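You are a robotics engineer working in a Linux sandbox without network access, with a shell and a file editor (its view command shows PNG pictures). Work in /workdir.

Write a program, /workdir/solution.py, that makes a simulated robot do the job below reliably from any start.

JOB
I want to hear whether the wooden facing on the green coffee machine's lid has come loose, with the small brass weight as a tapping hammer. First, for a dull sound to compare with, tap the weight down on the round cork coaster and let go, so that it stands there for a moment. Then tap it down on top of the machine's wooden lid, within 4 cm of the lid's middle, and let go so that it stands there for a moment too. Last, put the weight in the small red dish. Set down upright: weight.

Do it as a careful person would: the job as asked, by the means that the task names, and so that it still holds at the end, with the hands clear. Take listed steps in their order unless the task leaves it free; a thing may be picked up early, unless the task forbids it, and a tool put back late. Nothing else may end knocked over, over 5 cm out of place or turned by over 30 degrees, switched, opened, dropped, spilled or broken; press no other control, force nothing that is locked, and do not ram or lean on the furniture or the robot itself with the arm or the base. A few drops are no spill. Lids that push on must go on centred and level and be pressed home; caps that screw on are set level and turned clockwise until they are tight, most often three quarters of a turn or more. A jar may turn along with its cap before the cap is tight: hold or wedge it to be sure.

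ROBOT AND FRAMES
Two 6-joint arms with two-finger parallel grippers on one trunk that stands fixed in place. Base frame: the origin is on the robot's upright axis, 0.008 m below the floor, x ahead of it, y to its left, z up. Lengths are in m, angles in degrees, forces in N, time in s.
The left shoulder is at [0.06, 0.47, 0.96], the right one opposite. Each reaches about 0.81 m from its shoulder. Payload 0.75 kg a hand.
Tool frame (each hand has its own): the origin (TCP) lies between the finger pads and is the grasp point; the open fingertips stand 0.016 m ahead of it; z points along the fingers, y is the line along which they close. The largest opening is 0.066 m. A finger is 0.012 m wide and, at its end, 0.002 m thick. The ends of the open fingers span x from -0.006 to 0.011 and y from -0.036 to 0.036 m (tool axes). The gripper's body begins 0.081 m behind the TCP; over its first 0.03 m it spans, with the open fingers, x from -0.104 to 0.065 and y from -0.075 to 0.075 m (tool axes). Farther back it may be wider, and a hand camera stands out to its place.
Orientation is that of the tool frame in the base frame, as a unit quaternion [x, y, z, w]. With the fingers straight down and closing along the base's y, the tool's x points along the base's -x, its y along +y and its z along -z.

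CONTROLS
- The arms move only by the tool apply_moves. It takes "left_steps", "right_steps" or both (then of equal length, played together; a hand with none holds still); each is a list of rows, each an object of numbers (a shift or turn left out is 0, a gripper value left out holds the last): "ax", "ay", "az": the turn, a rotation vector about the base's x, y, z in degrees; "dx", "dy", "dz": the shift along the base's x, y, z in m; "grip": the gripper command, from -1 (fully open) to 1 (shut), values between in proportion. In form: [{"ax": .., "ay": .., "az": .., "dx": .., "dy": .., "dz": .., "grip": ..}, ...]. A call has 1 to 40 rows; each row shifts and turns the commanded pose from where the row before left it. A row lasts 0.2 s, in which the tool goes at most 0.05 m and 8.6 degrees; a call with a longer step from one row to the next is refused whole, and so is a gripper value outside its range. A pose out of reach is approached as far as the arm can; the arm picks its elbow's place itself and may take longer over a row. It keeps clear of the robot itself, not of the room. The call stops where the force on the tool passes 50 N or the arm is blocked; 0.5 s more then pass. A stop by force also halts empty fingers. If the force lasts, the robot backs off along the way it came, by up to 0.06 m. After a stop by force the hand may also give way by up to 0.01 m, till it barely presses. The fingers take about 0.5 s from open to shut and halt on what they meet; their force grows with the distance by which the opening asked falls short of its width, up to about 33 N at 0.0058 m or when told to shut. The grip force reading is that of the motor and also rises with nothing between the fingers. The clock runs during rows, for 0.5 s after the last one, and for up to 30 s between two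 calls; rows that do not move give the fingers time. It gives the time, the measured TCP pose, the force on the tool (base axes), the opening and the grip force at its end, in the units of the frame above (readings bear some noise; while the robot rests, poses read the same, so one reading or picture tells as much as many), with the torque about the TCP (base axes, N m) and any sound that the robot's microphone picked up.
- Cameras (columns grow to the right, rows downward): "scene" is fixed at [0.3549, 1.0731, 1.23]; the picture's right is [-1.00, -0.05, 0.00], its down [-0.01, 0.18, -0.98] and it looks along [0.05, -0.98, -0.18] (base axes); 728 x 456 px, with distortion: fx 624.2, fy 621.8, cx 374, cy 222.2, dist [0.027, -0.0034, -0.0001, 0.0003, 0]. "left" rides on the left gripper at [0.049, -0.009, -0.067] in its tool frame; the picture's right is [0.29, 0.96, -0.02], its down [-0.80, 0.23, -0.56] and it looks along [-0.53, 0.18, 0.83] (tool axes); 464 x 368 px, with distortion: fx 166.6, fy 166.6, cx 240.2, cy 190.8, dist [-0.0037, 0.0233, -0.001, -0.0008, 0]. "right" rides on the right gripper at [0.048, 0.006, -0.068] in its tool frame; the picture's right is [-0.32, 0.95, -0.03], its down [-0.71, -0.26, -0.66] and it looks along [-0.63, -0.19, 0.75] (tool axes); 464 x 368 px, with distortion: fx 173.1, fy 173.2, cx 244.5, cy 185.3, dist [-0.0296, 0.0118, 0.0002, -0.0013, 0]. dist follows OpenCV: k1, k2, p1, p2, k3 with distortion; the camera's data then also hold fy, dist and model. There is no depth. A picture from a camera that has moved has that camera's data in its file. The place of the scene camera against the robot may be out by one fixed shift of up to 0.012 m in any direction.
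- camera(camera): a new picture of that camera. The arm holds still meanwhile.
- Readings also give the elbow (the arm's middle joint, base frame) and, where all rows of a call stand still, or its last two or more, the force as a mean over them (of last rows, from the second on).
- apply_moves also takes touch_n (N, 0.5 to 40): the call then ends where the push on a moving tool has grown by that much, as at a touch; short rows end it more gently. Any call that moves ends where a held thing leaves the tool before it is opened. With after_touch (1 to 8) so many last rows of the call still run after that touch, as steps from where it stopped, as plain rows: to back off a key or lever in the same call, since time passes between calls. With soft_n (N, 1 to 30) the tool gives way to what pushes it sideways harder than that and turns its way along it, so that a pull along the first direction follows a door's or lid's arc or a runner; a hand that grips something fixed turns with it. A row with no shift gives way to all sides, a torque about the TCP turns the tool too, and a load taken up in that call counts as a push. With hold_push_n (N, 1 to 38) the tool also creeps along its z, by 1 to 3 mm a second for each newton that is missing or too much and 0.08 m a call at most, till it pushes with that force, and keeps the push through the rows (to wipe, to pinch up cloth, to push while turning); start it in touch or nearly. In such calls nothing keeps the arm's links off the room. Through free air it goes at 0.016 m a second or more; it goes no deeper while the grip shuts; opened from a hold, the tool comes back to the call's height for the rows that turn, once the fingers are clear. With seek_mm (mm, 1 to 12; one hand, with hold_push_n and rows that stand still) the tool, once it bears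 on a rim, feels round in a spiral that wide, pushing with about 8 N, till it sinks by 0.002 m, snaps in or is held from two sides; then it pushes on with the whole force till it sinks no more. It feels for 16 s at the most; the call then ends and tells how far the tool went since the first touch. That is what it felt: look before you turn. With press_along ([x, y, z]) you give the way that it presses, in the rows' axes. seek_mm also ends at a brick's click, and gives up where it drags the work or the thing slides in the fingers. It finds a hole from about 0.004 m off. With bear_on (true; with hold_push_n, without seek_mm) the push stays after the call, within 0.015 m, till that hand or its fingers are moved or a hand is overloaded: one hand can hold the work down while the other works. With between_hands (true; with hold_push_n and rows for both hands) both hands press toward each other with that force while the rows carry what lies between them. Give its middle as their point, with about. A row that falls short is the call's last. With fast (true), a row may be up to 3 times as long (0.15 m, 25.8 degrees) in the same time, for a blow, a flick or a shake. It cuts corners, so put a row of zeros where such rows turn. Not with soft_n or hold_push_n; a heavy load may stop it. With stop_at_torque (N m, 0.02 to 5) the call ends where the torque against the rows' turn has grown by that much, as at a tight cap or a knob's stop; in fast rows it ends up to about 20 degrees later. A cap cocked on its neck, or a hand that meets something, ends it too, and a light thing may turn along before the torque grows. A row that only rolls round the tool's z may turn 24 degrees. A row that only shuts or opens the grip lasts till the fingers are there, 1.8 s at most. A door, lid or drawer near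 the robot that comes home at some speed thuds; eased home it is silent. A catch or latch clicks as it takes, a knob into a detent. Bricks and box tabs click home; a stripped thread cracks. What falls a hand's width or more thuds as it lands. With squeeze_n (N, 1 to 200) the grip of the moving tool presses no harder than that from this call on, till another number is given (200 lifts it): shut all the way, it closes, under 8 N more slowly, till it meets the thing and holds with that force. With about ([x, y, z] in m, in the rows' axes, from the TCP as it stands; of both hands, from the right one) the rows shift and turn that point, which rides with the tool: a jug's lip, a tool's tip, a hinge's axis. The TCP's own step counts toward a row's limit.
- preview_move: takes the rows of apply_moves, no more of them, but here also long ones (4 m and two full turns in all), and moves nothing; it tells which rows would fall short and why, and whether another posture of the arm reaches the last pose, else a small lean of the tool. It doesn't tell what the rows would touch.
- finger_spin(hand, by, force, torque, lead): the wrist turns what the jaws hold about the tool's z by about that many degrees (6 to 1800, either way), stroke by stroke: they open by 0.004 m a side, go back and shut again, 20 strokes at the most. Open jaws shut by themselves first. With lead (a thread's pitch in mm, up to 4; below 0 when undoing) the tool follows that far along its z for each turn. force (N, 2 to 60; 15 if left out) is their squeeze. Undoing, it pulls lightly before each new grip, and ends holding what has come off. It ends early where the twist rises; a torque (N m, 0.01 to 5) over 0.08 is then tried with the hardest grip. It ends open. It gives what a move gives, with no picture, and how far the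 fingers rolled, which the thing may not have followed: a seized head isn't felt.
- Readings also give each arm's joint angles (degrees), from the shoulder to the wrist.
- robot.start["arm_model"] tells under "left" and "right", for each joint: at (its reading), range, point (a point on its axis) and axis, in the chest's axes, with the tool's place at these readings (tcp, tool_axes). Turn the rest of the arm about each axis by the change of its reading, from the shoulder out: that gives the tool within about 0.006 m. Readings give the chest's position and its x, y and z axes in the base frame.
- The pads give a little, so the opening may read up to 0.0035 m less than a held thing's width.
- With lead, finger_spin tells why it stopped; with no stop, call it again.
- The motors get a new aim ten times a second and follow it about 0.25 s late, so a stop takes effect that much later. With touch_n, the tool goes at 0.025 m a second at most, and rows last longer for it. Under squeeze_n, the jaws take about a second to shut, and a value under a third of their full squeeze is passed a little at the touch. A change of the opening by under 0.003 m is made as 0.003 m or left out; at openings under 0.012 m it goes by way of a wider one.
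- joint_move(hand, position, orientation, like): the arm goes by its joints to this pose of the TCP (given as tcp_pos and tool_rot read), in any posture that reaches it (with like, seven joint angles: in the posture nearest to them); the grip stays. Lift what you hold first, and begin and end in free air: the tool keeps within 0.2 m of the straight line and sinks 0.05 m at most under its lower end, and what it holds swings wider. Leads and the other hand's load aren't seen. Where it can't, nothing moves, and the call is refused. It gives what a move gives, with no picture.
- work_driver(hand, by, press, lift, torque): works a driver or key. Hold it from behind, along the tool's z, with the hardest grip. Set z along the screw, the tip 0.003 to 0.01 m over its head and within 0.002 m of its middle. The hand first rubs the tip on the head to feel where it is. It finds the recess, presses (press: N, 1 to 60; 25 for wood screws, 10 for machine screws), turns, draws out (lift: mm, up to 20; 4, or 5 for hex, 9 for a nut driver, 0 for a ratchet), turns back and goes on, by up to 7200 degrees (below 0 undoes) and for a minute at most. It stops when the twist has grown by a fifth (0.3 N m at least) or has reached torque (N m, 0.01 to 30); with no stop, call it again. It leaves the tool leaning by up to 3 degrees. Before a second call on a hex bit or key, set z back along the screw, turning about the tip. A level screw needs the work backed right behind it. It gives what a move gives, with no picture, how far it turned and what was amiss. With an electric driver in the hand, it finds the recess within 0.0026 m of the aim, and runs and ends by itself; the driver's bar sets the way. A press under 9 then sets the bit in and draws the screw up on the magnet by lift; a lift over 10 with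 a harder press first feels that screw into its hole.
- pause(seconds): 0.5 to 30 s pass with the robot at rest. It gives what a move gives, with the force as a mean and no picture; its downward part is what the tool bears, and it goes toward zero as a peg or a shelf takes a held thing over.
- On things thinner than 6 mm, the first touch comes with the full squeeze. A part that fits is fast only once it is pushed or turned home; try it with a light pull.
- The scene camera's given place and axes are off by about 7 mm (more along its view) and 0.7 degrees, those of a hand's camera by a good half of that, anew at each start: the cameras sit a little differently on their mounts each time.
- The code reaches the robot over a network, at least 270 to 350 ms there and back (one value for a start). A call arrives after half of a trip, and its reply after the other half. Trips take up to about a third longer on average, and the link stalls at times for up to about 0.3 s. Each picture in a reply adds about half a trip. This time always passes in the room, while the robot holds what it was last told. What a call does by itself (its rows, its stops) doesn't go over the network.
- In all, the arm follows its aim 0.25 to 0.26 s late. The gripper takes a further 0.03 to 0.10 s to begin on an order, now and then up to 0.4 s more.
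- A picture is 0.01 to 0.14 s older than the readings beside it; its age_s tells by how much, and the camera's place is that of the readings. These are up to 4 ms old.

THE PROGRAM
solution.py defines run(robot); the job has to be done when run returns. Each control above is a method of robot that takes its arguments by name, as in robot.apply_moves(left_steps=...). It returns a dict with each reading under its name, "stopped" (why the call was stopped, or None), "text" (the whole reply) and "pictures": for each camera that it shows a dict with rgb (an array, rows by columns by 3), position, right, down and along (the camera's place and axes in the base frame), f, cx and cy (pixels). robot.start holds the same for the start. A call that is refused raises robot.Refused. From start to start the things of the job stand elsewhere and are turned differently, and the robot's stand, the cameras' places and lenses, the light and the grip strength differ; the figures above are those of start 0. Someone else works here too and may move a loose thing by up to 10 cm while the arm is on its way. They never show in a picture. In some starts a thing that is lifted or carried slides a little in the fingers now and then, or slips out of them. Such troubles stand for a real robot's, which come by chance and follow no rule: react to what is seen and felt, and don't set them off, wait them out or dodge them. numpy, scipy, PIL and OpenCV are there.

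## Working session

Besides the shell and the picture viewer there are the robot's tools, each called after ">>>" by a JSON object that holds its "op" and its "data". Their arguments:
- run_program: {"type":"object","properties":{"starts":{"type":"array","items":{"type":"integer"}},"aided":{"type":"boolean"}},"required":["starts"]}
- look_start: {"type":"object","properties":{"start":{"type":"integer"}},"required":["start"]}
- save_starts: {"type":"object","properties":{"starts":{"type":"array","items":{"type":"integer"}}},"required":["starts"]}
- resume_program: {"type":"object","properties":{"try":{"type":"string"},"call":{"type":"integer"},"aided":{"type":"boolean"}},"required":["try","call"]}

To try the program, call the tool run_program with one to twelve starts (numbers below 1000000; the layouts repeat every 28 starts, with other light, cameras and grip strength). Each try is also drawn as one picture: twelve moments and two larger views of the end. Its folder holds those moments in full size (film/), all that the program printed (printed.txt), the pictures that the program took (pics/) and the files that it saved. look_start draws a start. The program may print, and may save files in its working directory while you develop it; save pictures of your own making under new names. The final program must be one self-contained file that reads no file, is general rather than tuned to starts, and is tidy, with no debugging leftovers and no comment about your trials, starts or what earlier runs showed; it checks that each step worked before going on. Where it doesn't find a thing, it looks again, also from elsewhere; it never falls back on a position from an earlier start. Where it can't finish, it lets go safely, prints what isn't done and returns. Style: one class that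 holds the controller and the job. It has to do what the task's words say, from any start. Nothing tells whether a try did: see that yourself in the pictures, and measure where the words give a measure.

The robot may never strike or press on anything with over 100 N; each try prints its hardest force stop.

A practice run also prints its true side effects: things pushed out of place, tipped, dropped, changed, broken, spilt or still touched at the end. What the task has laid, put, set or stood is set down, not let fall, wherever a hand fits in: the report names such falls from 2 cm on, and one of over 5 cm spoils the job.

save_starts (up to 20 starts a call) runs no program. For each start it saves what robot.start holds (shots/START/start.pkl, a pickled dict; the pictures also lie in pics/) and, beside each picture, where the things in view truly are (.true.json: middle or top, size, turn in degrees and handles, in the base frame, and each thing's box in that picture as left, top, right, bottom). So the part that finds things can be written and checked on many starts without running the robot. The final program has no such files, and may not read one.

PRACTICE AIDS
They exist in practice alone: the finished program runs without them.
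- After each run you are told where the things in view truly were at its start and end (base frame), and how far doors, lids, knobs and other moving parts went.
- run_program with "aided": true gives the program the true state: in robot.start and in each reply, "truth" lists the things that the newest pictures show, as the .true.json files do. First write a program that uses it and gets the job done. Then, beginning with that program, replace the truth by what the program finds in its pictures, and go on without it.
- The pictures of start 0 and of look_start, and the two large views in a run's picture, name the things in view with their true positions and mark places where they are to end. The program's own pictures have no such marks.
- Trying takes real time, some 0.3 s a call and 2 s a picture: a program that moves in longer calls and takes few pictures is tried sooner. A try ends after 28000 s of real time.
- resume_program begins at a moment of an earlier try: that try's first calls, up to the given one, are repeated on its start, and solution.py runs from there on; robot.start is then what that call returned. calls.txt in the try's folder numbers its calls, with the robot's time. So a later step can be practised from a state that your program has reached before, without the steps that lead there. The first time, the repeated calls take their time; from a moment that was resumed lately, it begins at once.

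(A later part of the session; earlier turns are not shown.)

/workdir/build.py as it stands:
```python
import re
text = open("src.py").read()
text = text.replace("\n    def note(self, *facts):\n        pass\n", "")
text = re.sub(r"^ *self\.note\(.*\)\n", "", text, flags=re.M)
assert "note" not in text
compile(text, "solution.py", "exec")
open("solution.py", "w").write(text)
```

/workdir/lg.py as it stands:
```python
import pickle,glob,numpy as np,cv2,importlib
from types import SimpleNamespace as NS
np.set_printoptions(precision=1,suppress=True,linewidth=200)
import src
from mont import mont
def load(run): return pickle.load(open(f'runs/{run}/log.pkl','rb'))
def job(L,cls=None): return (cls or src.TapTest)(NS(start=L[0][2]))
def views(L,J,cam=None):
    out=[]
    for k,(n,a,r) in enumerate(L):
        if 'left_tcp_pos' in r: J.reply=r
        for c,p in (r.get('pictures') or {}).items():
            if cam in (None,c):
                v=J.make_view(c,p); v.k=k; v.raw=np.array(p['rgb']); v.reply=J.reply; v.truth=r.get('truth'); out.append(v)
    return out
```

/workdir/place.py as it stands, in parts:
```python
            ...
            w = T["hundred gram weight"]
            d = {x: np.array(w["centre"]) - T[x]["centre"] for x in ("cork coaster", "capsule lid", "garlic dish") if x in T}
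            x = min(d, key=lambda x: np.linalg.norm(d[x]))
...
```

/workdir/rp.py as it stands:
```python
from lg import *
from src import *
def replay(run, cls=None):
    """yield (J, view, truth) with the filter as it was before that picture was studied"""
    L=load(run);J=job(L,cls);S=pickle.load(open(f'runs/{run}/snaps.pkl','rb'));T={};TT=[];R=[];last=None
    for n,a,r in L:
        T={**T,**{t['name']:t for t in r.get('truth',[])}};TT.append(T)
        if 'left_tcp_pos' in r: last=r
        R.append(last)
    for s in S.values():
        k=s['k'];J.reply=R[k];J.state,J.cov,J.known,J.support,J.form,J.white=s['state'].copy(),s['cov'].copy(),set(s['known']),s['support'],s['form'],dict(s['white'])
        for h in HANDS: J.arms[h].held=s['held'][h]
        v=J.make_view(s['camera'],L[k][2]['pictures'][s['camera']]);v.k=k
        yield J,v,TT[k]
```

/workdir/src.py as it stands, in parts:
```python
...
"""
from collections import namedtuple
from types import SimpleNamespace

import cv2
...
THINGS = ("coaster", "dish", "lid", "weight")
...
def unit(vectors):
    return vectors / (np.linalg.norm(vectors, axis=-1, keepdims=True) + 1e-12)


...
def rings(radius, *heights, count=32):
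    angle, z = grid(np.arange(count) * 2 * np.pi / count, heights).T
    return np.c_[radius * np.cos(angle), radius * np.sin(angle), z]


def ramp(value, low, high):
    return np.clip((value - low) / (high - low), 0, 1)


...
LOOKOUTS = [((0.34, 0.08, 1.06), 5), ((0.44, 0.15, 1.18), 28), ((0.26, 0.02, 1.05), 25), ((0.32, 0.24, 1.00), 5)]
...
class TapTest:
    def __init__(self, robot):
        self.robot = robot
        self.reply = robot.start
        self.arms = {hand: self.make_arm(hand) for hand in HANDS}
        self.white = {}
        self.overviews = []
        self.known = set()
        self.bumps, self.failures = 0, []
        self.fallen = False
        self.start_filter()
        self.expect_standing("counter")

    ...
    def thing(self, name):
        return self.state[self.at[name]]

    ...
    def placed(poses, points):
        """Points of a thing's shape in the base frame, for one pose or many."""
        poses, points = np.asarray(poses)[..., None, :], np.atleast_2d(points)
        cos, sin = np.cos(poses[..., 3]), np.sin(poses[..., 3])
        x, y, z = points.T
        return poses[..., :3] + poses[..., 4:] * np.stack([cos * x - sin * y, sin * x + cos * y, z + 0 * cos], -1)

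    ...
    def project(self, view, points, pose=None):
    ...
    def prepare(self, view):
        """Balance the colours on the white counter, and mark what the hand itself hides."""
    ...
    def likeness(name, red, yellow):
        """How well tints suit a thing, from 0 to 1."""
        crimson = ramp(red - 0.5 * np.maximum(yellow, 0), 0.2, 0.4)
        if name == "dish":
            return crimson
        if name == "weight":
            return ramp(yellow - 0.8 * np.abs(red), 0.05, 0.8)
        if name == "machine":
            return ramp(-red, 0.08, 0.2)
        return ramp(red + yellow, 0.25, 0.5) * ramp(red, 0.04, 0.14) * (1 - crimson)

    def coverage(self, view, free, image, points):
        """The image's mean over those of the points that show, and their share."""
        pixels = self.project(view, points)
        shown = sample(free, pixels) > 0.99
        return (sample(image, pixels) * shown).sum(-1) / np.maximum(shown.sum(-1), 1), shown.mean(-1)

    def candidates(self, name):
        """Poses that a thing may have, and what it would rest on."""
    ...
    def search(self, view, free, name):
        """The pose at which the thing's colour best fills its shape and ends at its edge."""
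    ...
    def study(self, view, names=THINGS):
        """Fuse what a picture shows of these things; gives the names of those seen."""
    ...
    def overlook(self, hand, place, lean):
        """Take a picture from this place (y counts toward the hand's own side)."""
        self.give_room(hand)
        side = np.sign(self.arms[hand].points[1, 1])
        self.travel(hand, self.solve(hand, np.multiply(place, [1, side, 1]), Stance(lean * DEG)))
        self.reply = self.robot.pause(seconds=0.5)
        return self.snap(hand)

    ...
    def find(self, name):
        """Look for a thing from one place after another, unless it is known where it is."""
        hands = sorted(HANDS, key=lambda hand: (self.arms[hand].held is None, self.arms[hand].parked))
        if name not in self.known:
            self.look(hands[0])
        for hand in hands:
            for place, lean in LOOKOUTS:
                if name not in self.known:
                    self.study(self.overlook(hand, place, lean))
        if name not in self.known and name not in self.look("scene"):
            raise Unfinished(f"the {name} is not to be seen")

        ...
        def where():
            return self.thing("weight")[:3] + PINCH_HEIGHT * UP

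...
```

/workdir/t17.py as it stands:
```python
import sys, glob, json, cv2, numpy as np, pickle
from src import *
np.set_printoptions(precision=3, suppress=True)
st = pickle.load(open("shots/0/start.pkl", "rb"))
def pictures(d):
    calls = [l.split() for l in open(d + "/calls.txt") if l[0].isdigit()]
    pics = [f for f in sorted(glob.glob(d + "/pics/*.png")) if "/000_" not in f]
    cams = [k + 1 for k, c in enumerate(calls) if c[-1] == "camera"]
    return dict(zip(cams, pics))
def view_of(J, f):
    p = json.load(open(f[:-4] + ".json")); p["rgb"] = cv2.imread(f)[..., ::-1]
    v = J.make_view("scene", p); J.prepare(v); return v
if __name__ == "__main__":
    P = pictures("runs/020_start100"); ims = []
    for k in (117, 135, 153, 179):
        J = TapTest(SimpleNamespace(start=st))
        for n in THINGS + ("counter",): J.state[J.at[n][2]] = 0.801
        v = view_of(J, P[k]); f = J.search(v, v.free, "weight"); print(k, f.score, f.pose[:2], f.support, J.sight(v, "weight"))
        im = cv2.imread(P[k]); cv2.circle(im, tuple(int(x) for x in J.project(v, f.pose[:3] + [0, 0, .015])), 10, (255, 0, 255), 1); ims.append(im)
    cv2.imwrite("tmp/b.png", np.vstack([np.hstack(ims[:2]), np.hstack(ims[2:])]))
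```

View /workdir/tmp/b.png

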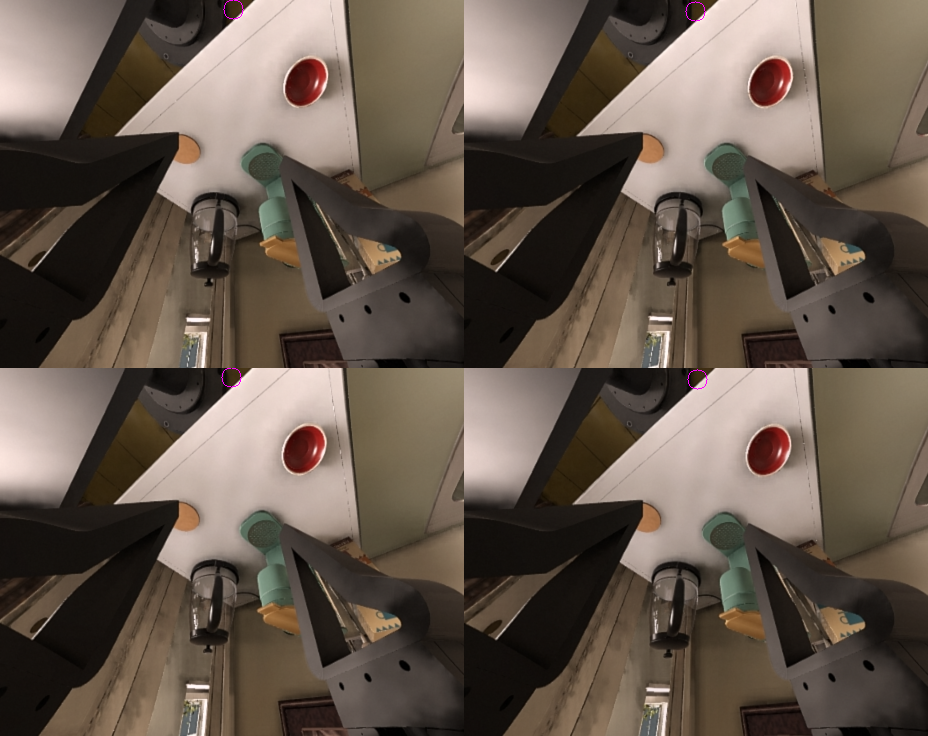

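```bash
cd /workdir && cat > t18.py <<'EOF'
from t17 import *
def truth(k):
    for f in glob.glob(f"shots/{k % 28}/pics/*.true.json"):
        T = json.load(open(f)); T = T if isinstance(T, list) else T.get("things", T)
        for t in T:
            if t["name"] == "hundred gram weight": return t
rows = []
for d in sorted(glob.glob("runs/01[3-9]_*") + glob.glob("runs/020_*"))[int(sys.argv[1])::2]:
    k = int(d.split("start")[1]); w = truth(k); P = pictures(d)
    calls = [l.split() for l in open(d + "/calls.txt") if l[0].isdigit()]
    for c, f in P.items():
        if not (calls[c - 2][-1] == "pause" and float(calls[c - 2][1]) - float(calls[c - 3][1]) < 2.0): continue
        J = TapTest(SimpleNamespace(start=st))
        for n in THINGS + ("counter",): J.state[J.at[n][2]] = w["foot_top_z"][0]
        view = view_of(J, f); free = view.free; likeness = J.likeness("weight", *view.tints)
        poses, sup = J.candidates("weight"); inner = rings(0.006, 0.012, 0.018, count=6)
        poses = poses[J.coverage(view, free, likeness, J.placed(poses, inner[::3] * [0.6, 0.6, 1]))[0] > 0.2]
        if not len(poses): continue
        middle = J.placed(poses, [0, 0, 0.015]); sight = unit(middle - view.position)
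        across, halo = unit(np.cross(sight, view.axes[:, 1])), rings(0.022, 0, count=14)
        around = middle + halo[:, :1] * across + halo[:, 1:2] * np.cross(sight, across)
        filled, shown = J.coverage(view, free, likeness, J.placed(poses, inner)); spilt, sa = J.coverage(view, free, likeness, around)
        bare = J.coverage(view, free, view.bare, around)[0]
        score = (filled - spilt) * (np.minimum(shown, sa) > .6) * ramp(bare, .05, .25)
        for _ in range(4):
            b = score.argmax()
            if score[b] < 0.25: break
            px = J.project(view, middle[b])[0]
            crop = cv2.getRectSubPix(cv2.imread(f), (48, 48), px.tolist())
            rows.append((d[5:], c, score[b], filled[b], spilt[b], bare[b], sa[b], poses[b, :2], c < 26 and np.linalg.norm(poses[b, :2] - w["centre"][:2]) < 0.05, crop))
            score[np.linalg.norm(poses[:, :2] - poses[b, :2], axis=1) < 0.05] = 0
pickle.dump(rows, open(f"tmp/fp{sys.argv[1]}.pkl", "wb"))
EOF
(timeout 550 python3 t18.py 0 & timeout 550 python3 t18.py 1; wait); python3 - <<'EOF'
import pickle, numpy as np, cv2
np.set_printoptions(precision=2, suppress=True, linewidth=200)
R = pickle.load(open("/workdir/tmp/fp0.pkl","rb")) + pickle.load(open("/workdir/tmp/fp1.pkl","rb"))
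T = np.array([r[2:7] for r in R if r[8]]); print("true", len(T)); 
for q in (0,1,5,25,50,100): print(q, np.percentile(T,q,axis=0))
O = sorted([r for r in R if not r[8]], key=lambda r:-r[2]); print("other", len(O))
ims=[]
for r in O[:112]:
    im=cv2.resize(r[9],(100,100)); cv2.putText(im,f"{r[2]:.2f} b{r[5]:.1f}",(1,12),0,.42,(255,255,0),1); cv2.putText(im,f"s{r[4]:.2f} a{r[6]:.1f}",(1,96),0,.42,(255,255,0),1); ims.append(im)
ims+=[ims[0]*0]*(-len(ims)%14)
cv2.imwrite("/workdir/tmp/b.png",np.vstack([np.hstack(ims[i:i+14]) for i in range(0,len(ims),14)]))
EOF
```

```text
true 190
0 [0.25 0.25 0.   0.5  0.64]
1 [0.28 0.29 0.   0.57 0.64]
5 [0.36 0.36 0.   0.98 0.71]
25 [0.54 0.54 0.   1.   1.  ]
50 [0.67 0.67 0.   1.   1.  ]
100 [1.   1.   0.02 1.   1.  ]
other 186
```

View /workdir/tmp/b.png

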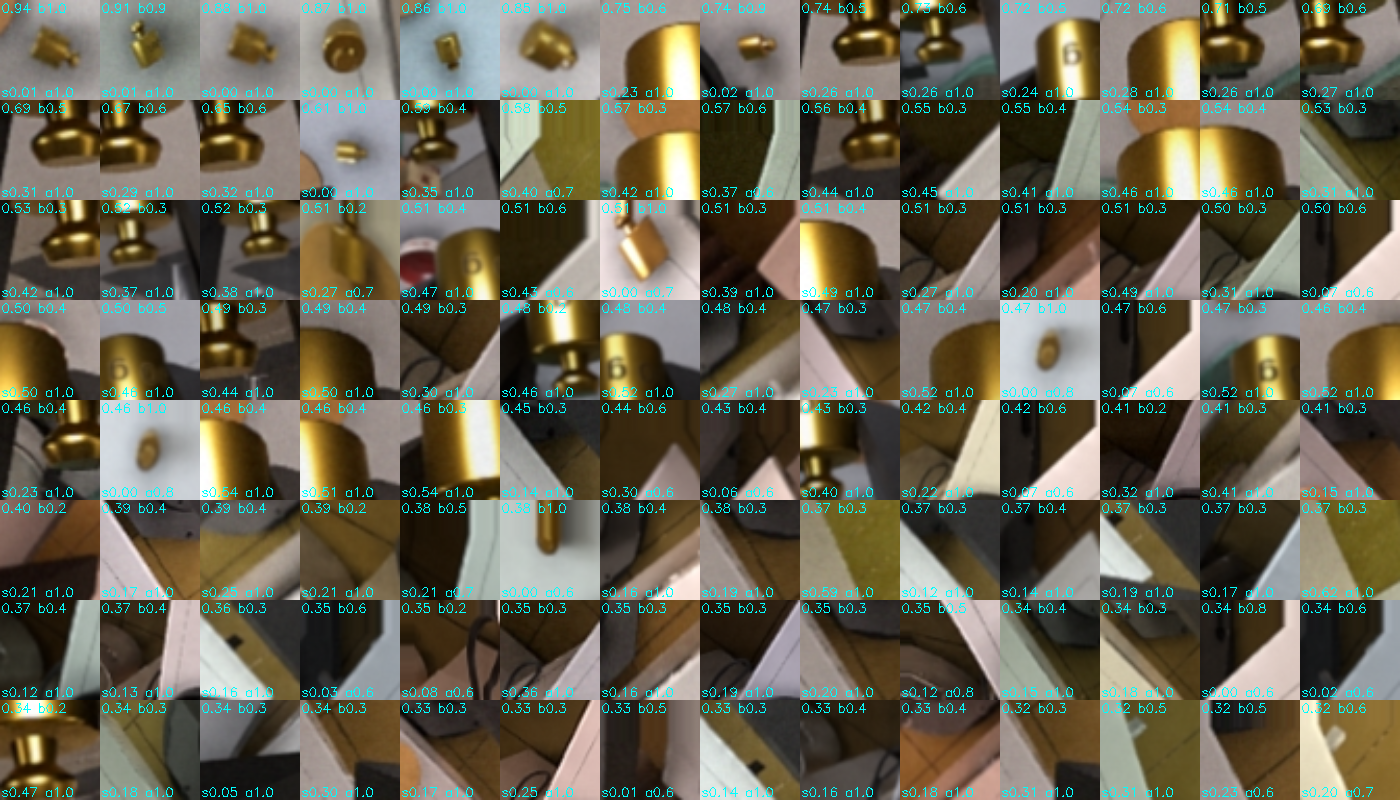

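```bash
cd /workdir && cp src.py src_v8.py && cp solution.py solution_run020.py && python3 - <<'EOF'
t = open("src.py").read()
def rep(a, b):
    global t
    assert t.count(a) == 1, (a, t.count(a))
    t = t.replace(a, b)
rep("""        if name == "weight":
            score *= np.where(supports == "counter", ramp(self.coverage(view, free, view.bare, around)[0], 0.05, 0.25), 1)
        if name in self.known:
            score -= 0.08 * ramp(np.linalg.norm(poses[:, :3] - last[:3], axis=1), 0, 0.03)
""", """        shift = np.linalg.norm(poses[:, :3] - last[:3], axis=1) if name in self.known else np.inf
        if name == "weight":
            # What lies beyond the counter's edge may look brass too, but has the counter on one side only.
            ringed = self.coverage(view, free, view.bare, around)[0] * shown_around
            score *= np.where((supports == "counter") & (shift > 0.02), ramp(ringed, 0.3, 0.6), 1)
        if name in self.known:
            score -= 0.08 * ramp(shift, 0, 0.03)
""")
rep("from collections import namedtuple\n", "from collections import namedtuple\nfrom itertools import cycle\n")
rep("""        self.overviews = []
""", """        self.overviews, self.lookouts = [], cycle(LOOKOUTS)
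""")
rep("""            for place, lean in LOOKOUTS:
                if name not in self.known:
                    self.study(self.overlook(hand, place, lean))
""", """            for _ in LOOKOUTS:
                if name not in self.known:
                    self.study(self.overlook(hand, *next(self.lookouts)))
""")
open("src.py", "w").write(t)
EOF
cat > t19.py <<'EOF'
import sys, src_v8
from rp import *
np.set_printoptions(precision=0, suppress=True, linewidth=220)
n = 0
for f in sorted(glob.glob("runs/01[4-9]_*/snaps.pkl"))[int(sys.argv[1])::2]:
    run = f.split("/")[1]
    for J, v, T in replay(run):
        if any(a.held is not None for a in J.arms.values()): continue
        J.prepare(v); n += 1
        a, b = src_v8.TapTest.search(J, v, v.free, "weight"), J.search(v, v.free, "weight")
        if max(a.score, b.score) > 0.15 and (abs(a.score - b.score) > 0.05 or np.linalg.norm(a.pose - b.pose) > 0.005):
            w = np.array(T["hundred gram weight"]["centre"][:2])
            print(run, v.k, v.camera, "known" * ("weight" in J.known), f"old {a.score:.2f} {np.linalg.norm(a.pose[:2] - w) * 1e3:.0f}mm {a.support} | new {b.score:.2f} {np.linalg.norm(b.pose[:2] - w) * 1e3:.0f}mm {b.support}", flush=True)
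print("views", n)
EOF
(timeout 560 python3 t19.py 0 & timeout 560 python3 t19.py 1; wait); python3 t17.py
```

```text
015_start41 181 right  old 0.44 6mm counter | new 0.22 408mm counter
015_start41 293 right  old 0.77 9mm counter | new 0.62 6mm counter
015_start49 118 left  old 0.15 1075mm counter | new 0.14 1248mm lid
015_start49 126 left  old 0.15 855mm counter | new 0.14 1290mm lid
015_start49 130 left  old 0.15 804mm counter | new 0.01 903mm counter
015_start49 140 right  old 0.16 873mm counter | new 0.09 1064mm coaster
015_start49 152 right  old 0.16 937mm counter | new 0.05 1049mm counter
016_start46 39 left  old 0.27 464mm counter | new 0.16 203mm lid
016_start46 47 left  old 0.27 387mm counter | new 0.13 271mm coaster
views 519
views 684
117 0.23404695188833607 [0.265 0.17 ] counter False
135 0.22788115527186684 [0.265 0.17 ] counter False
153 0.24722271081474095 [0.265 0.175] counter False
179 0.21905448344259792 [0.265 0.17 ] counter False
```

```bash
cd /workdir && grep -E "^#(17[0-9]|18[0-9]|190) " runs/015_start41/notes.txt | cut -c1-260; cat > t20.py <<'EOF'
from rp import *
ims=[]
for J, v, T in replay("015_start41"):
    if v.k in (181, 293):
        print(v.k, J.known, J.thing("coaster")*1e3, T["cork coaster"]["centre"], T["hundred gram weight"]["centre"])
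        print(J.study(v), J.support, J.thing("weight")*1e3, J.thing("coaster")*1e3)
        ims.append(np.uint8(v.rgb[..., ::-1]))
cv2.imwrite("tmp/b.png", np.hstack(ims))
EOF
python3 t20.py
```

```text
#171 right c:1.00 (n29 s1 r0.2 e-0.3) w:0.81 <+1.20 210> (n37 s1 r0.4 e0.0)  | c[0.5 2.8 1.4] w[1.5 4.3 0.4]
#172 pinch [ 0.7  0.1 -2.9] F [-11.2, -6.7, 4.8] 0.066 ([0.377, -0.216, 0.81], 0.795, 0)
#173 pinch [ 0.2  0.3 -0.4] F [-9.8, -5.6, 6.3] 0.066 ([0.377, -0.216, 0.81], 0.795, 0)
#174 right c:1.00 (n26 s0 r0.2 e-0.2) w:0.82 <+1.26 210> (n37 s1 r0.4 e0.0)  | c[0.5 2.8 1.3] w[1.5 4.2 0.4]
#176 apply_moves t=331.0 !! ['stopped in row 8 (right hand): the held thing left the tool; the commanded pose is now the measured one']
#181 right c:0.93 (n25 s151 r2.5 e-0.6) (Mn31 s0 r0.1 e0.1) d:0.98 l:0.33 w:0.66 (Mn31 s1 r1.2 e-0.4)  | c[0.9 2.3 1.3] d[3.  1.5 1.7]
#185 right c:1.00 (n32 s0 r0.1 e0.1) d:0.32 l:0.72 w:0.69 (Mn28 s0 r0.6 e0.3)  | c[0.8 2.6 1.3] w[4.2 3.9 5.8]
#188 right c:1.00 (n25 s0 r0.2 e0.0) l:0.34 w:0.82 <-0.28 190> (Mn38 s1 r0.7 e-0.4)  | c[0.6 2.5 1.5] w[6.  3.4 6.1]
#190 right c:1.00 (n29 s1 r0.1 e0.0) d:0.69 (n13 s1 r0.2 e-0.2) l:0.24 w:0.72 <-0.39 200> (n32 s1 r0.7 e-0.4)  | c[0.8 1.3 1.1] d[2.9 1.7 1.6] w[6.2 2.4 5.4]
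#190 PLAN counter right cost 46.6 [-24.  150.4  48. ] coaster lying weight [ 315.  -140.   790.4] t 354.6 k 0.995 ([0.321, -0.231, 0.806], 0.79, 91, -75.0)
181 {'dish', 'coaster', 'lid'} [ 376.5 -213.2  790.3   15.2  994.6] [0.349, -0.224, 0.792] [0.321, -0.231, 0.806]
{'dish', 'coaster'} counter [ 378.5 -211.8  795.3 1834.3  993.5] [ 349.9 -221.7  790.3    4.2  995. ]
293 {'dish', 'coaster', 'lid'} [ 349.  -223.   788.6   -1.6  997.6] [0.349, -0.225, 0.792] [0.673, 0.081, 0.8]
{'dish', 'weight', 'lid'} counter [683.4  82.1 788.4  -9.8 994.7] [ 349.1 -222.9  788.2   -0.9  997.5]
```

```bash
cd /workdir && python3 build.py && md5sum solution.py && diff solution_run020.py solution.py; python3 -m pyflakes solution.py 2>&1 | head
```

```text
cff95a368daafe4bca72c56eea2a1b45  solution.py
8a9
> from itertools import cycle
150c151
<         self.overviews = []
---
>         self.overviews, self.lookouts = [], cycle(LOOKOUTS)
595a597
>         shift = np.linalg.norm(poses[:, :3] - last[:3], axis=1) if name in self.known else np.inf
597c599,601
<             score *= np.where(supports == "counter", ramp(self.coverage(view, free, view.bare, around)[0], 0.05, 0.25), 1)
---
>             # What lies beyond the counter's edge may look brass too, but has the counter on one side only.
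>             ringed = self.coverage(view, free, view.bare, around)[0] * shown_around
>             score *= np.where((supports == "counter") & (shift > 0.02), ramp(ringed, 0.3, 0.6), 1)
599c603
<             score -= 0.08 * ramp(np.linalg.norm(poses[:, :3] - last[:3], axis=1), 0, 0.03)
---
>             score -= 0.08 * ramp(shift, 0, 0.03)
762c766
<             for place, lean in LOOKOUTS:
---
>             for _ in LOOKOUTS:
764c768
<                     self.study(self.overlook(hand, place, lean))
---
>                     self.study(self.overlook(hand, *next(self.lookouts)))
python3.13: No module named pyflakes
```

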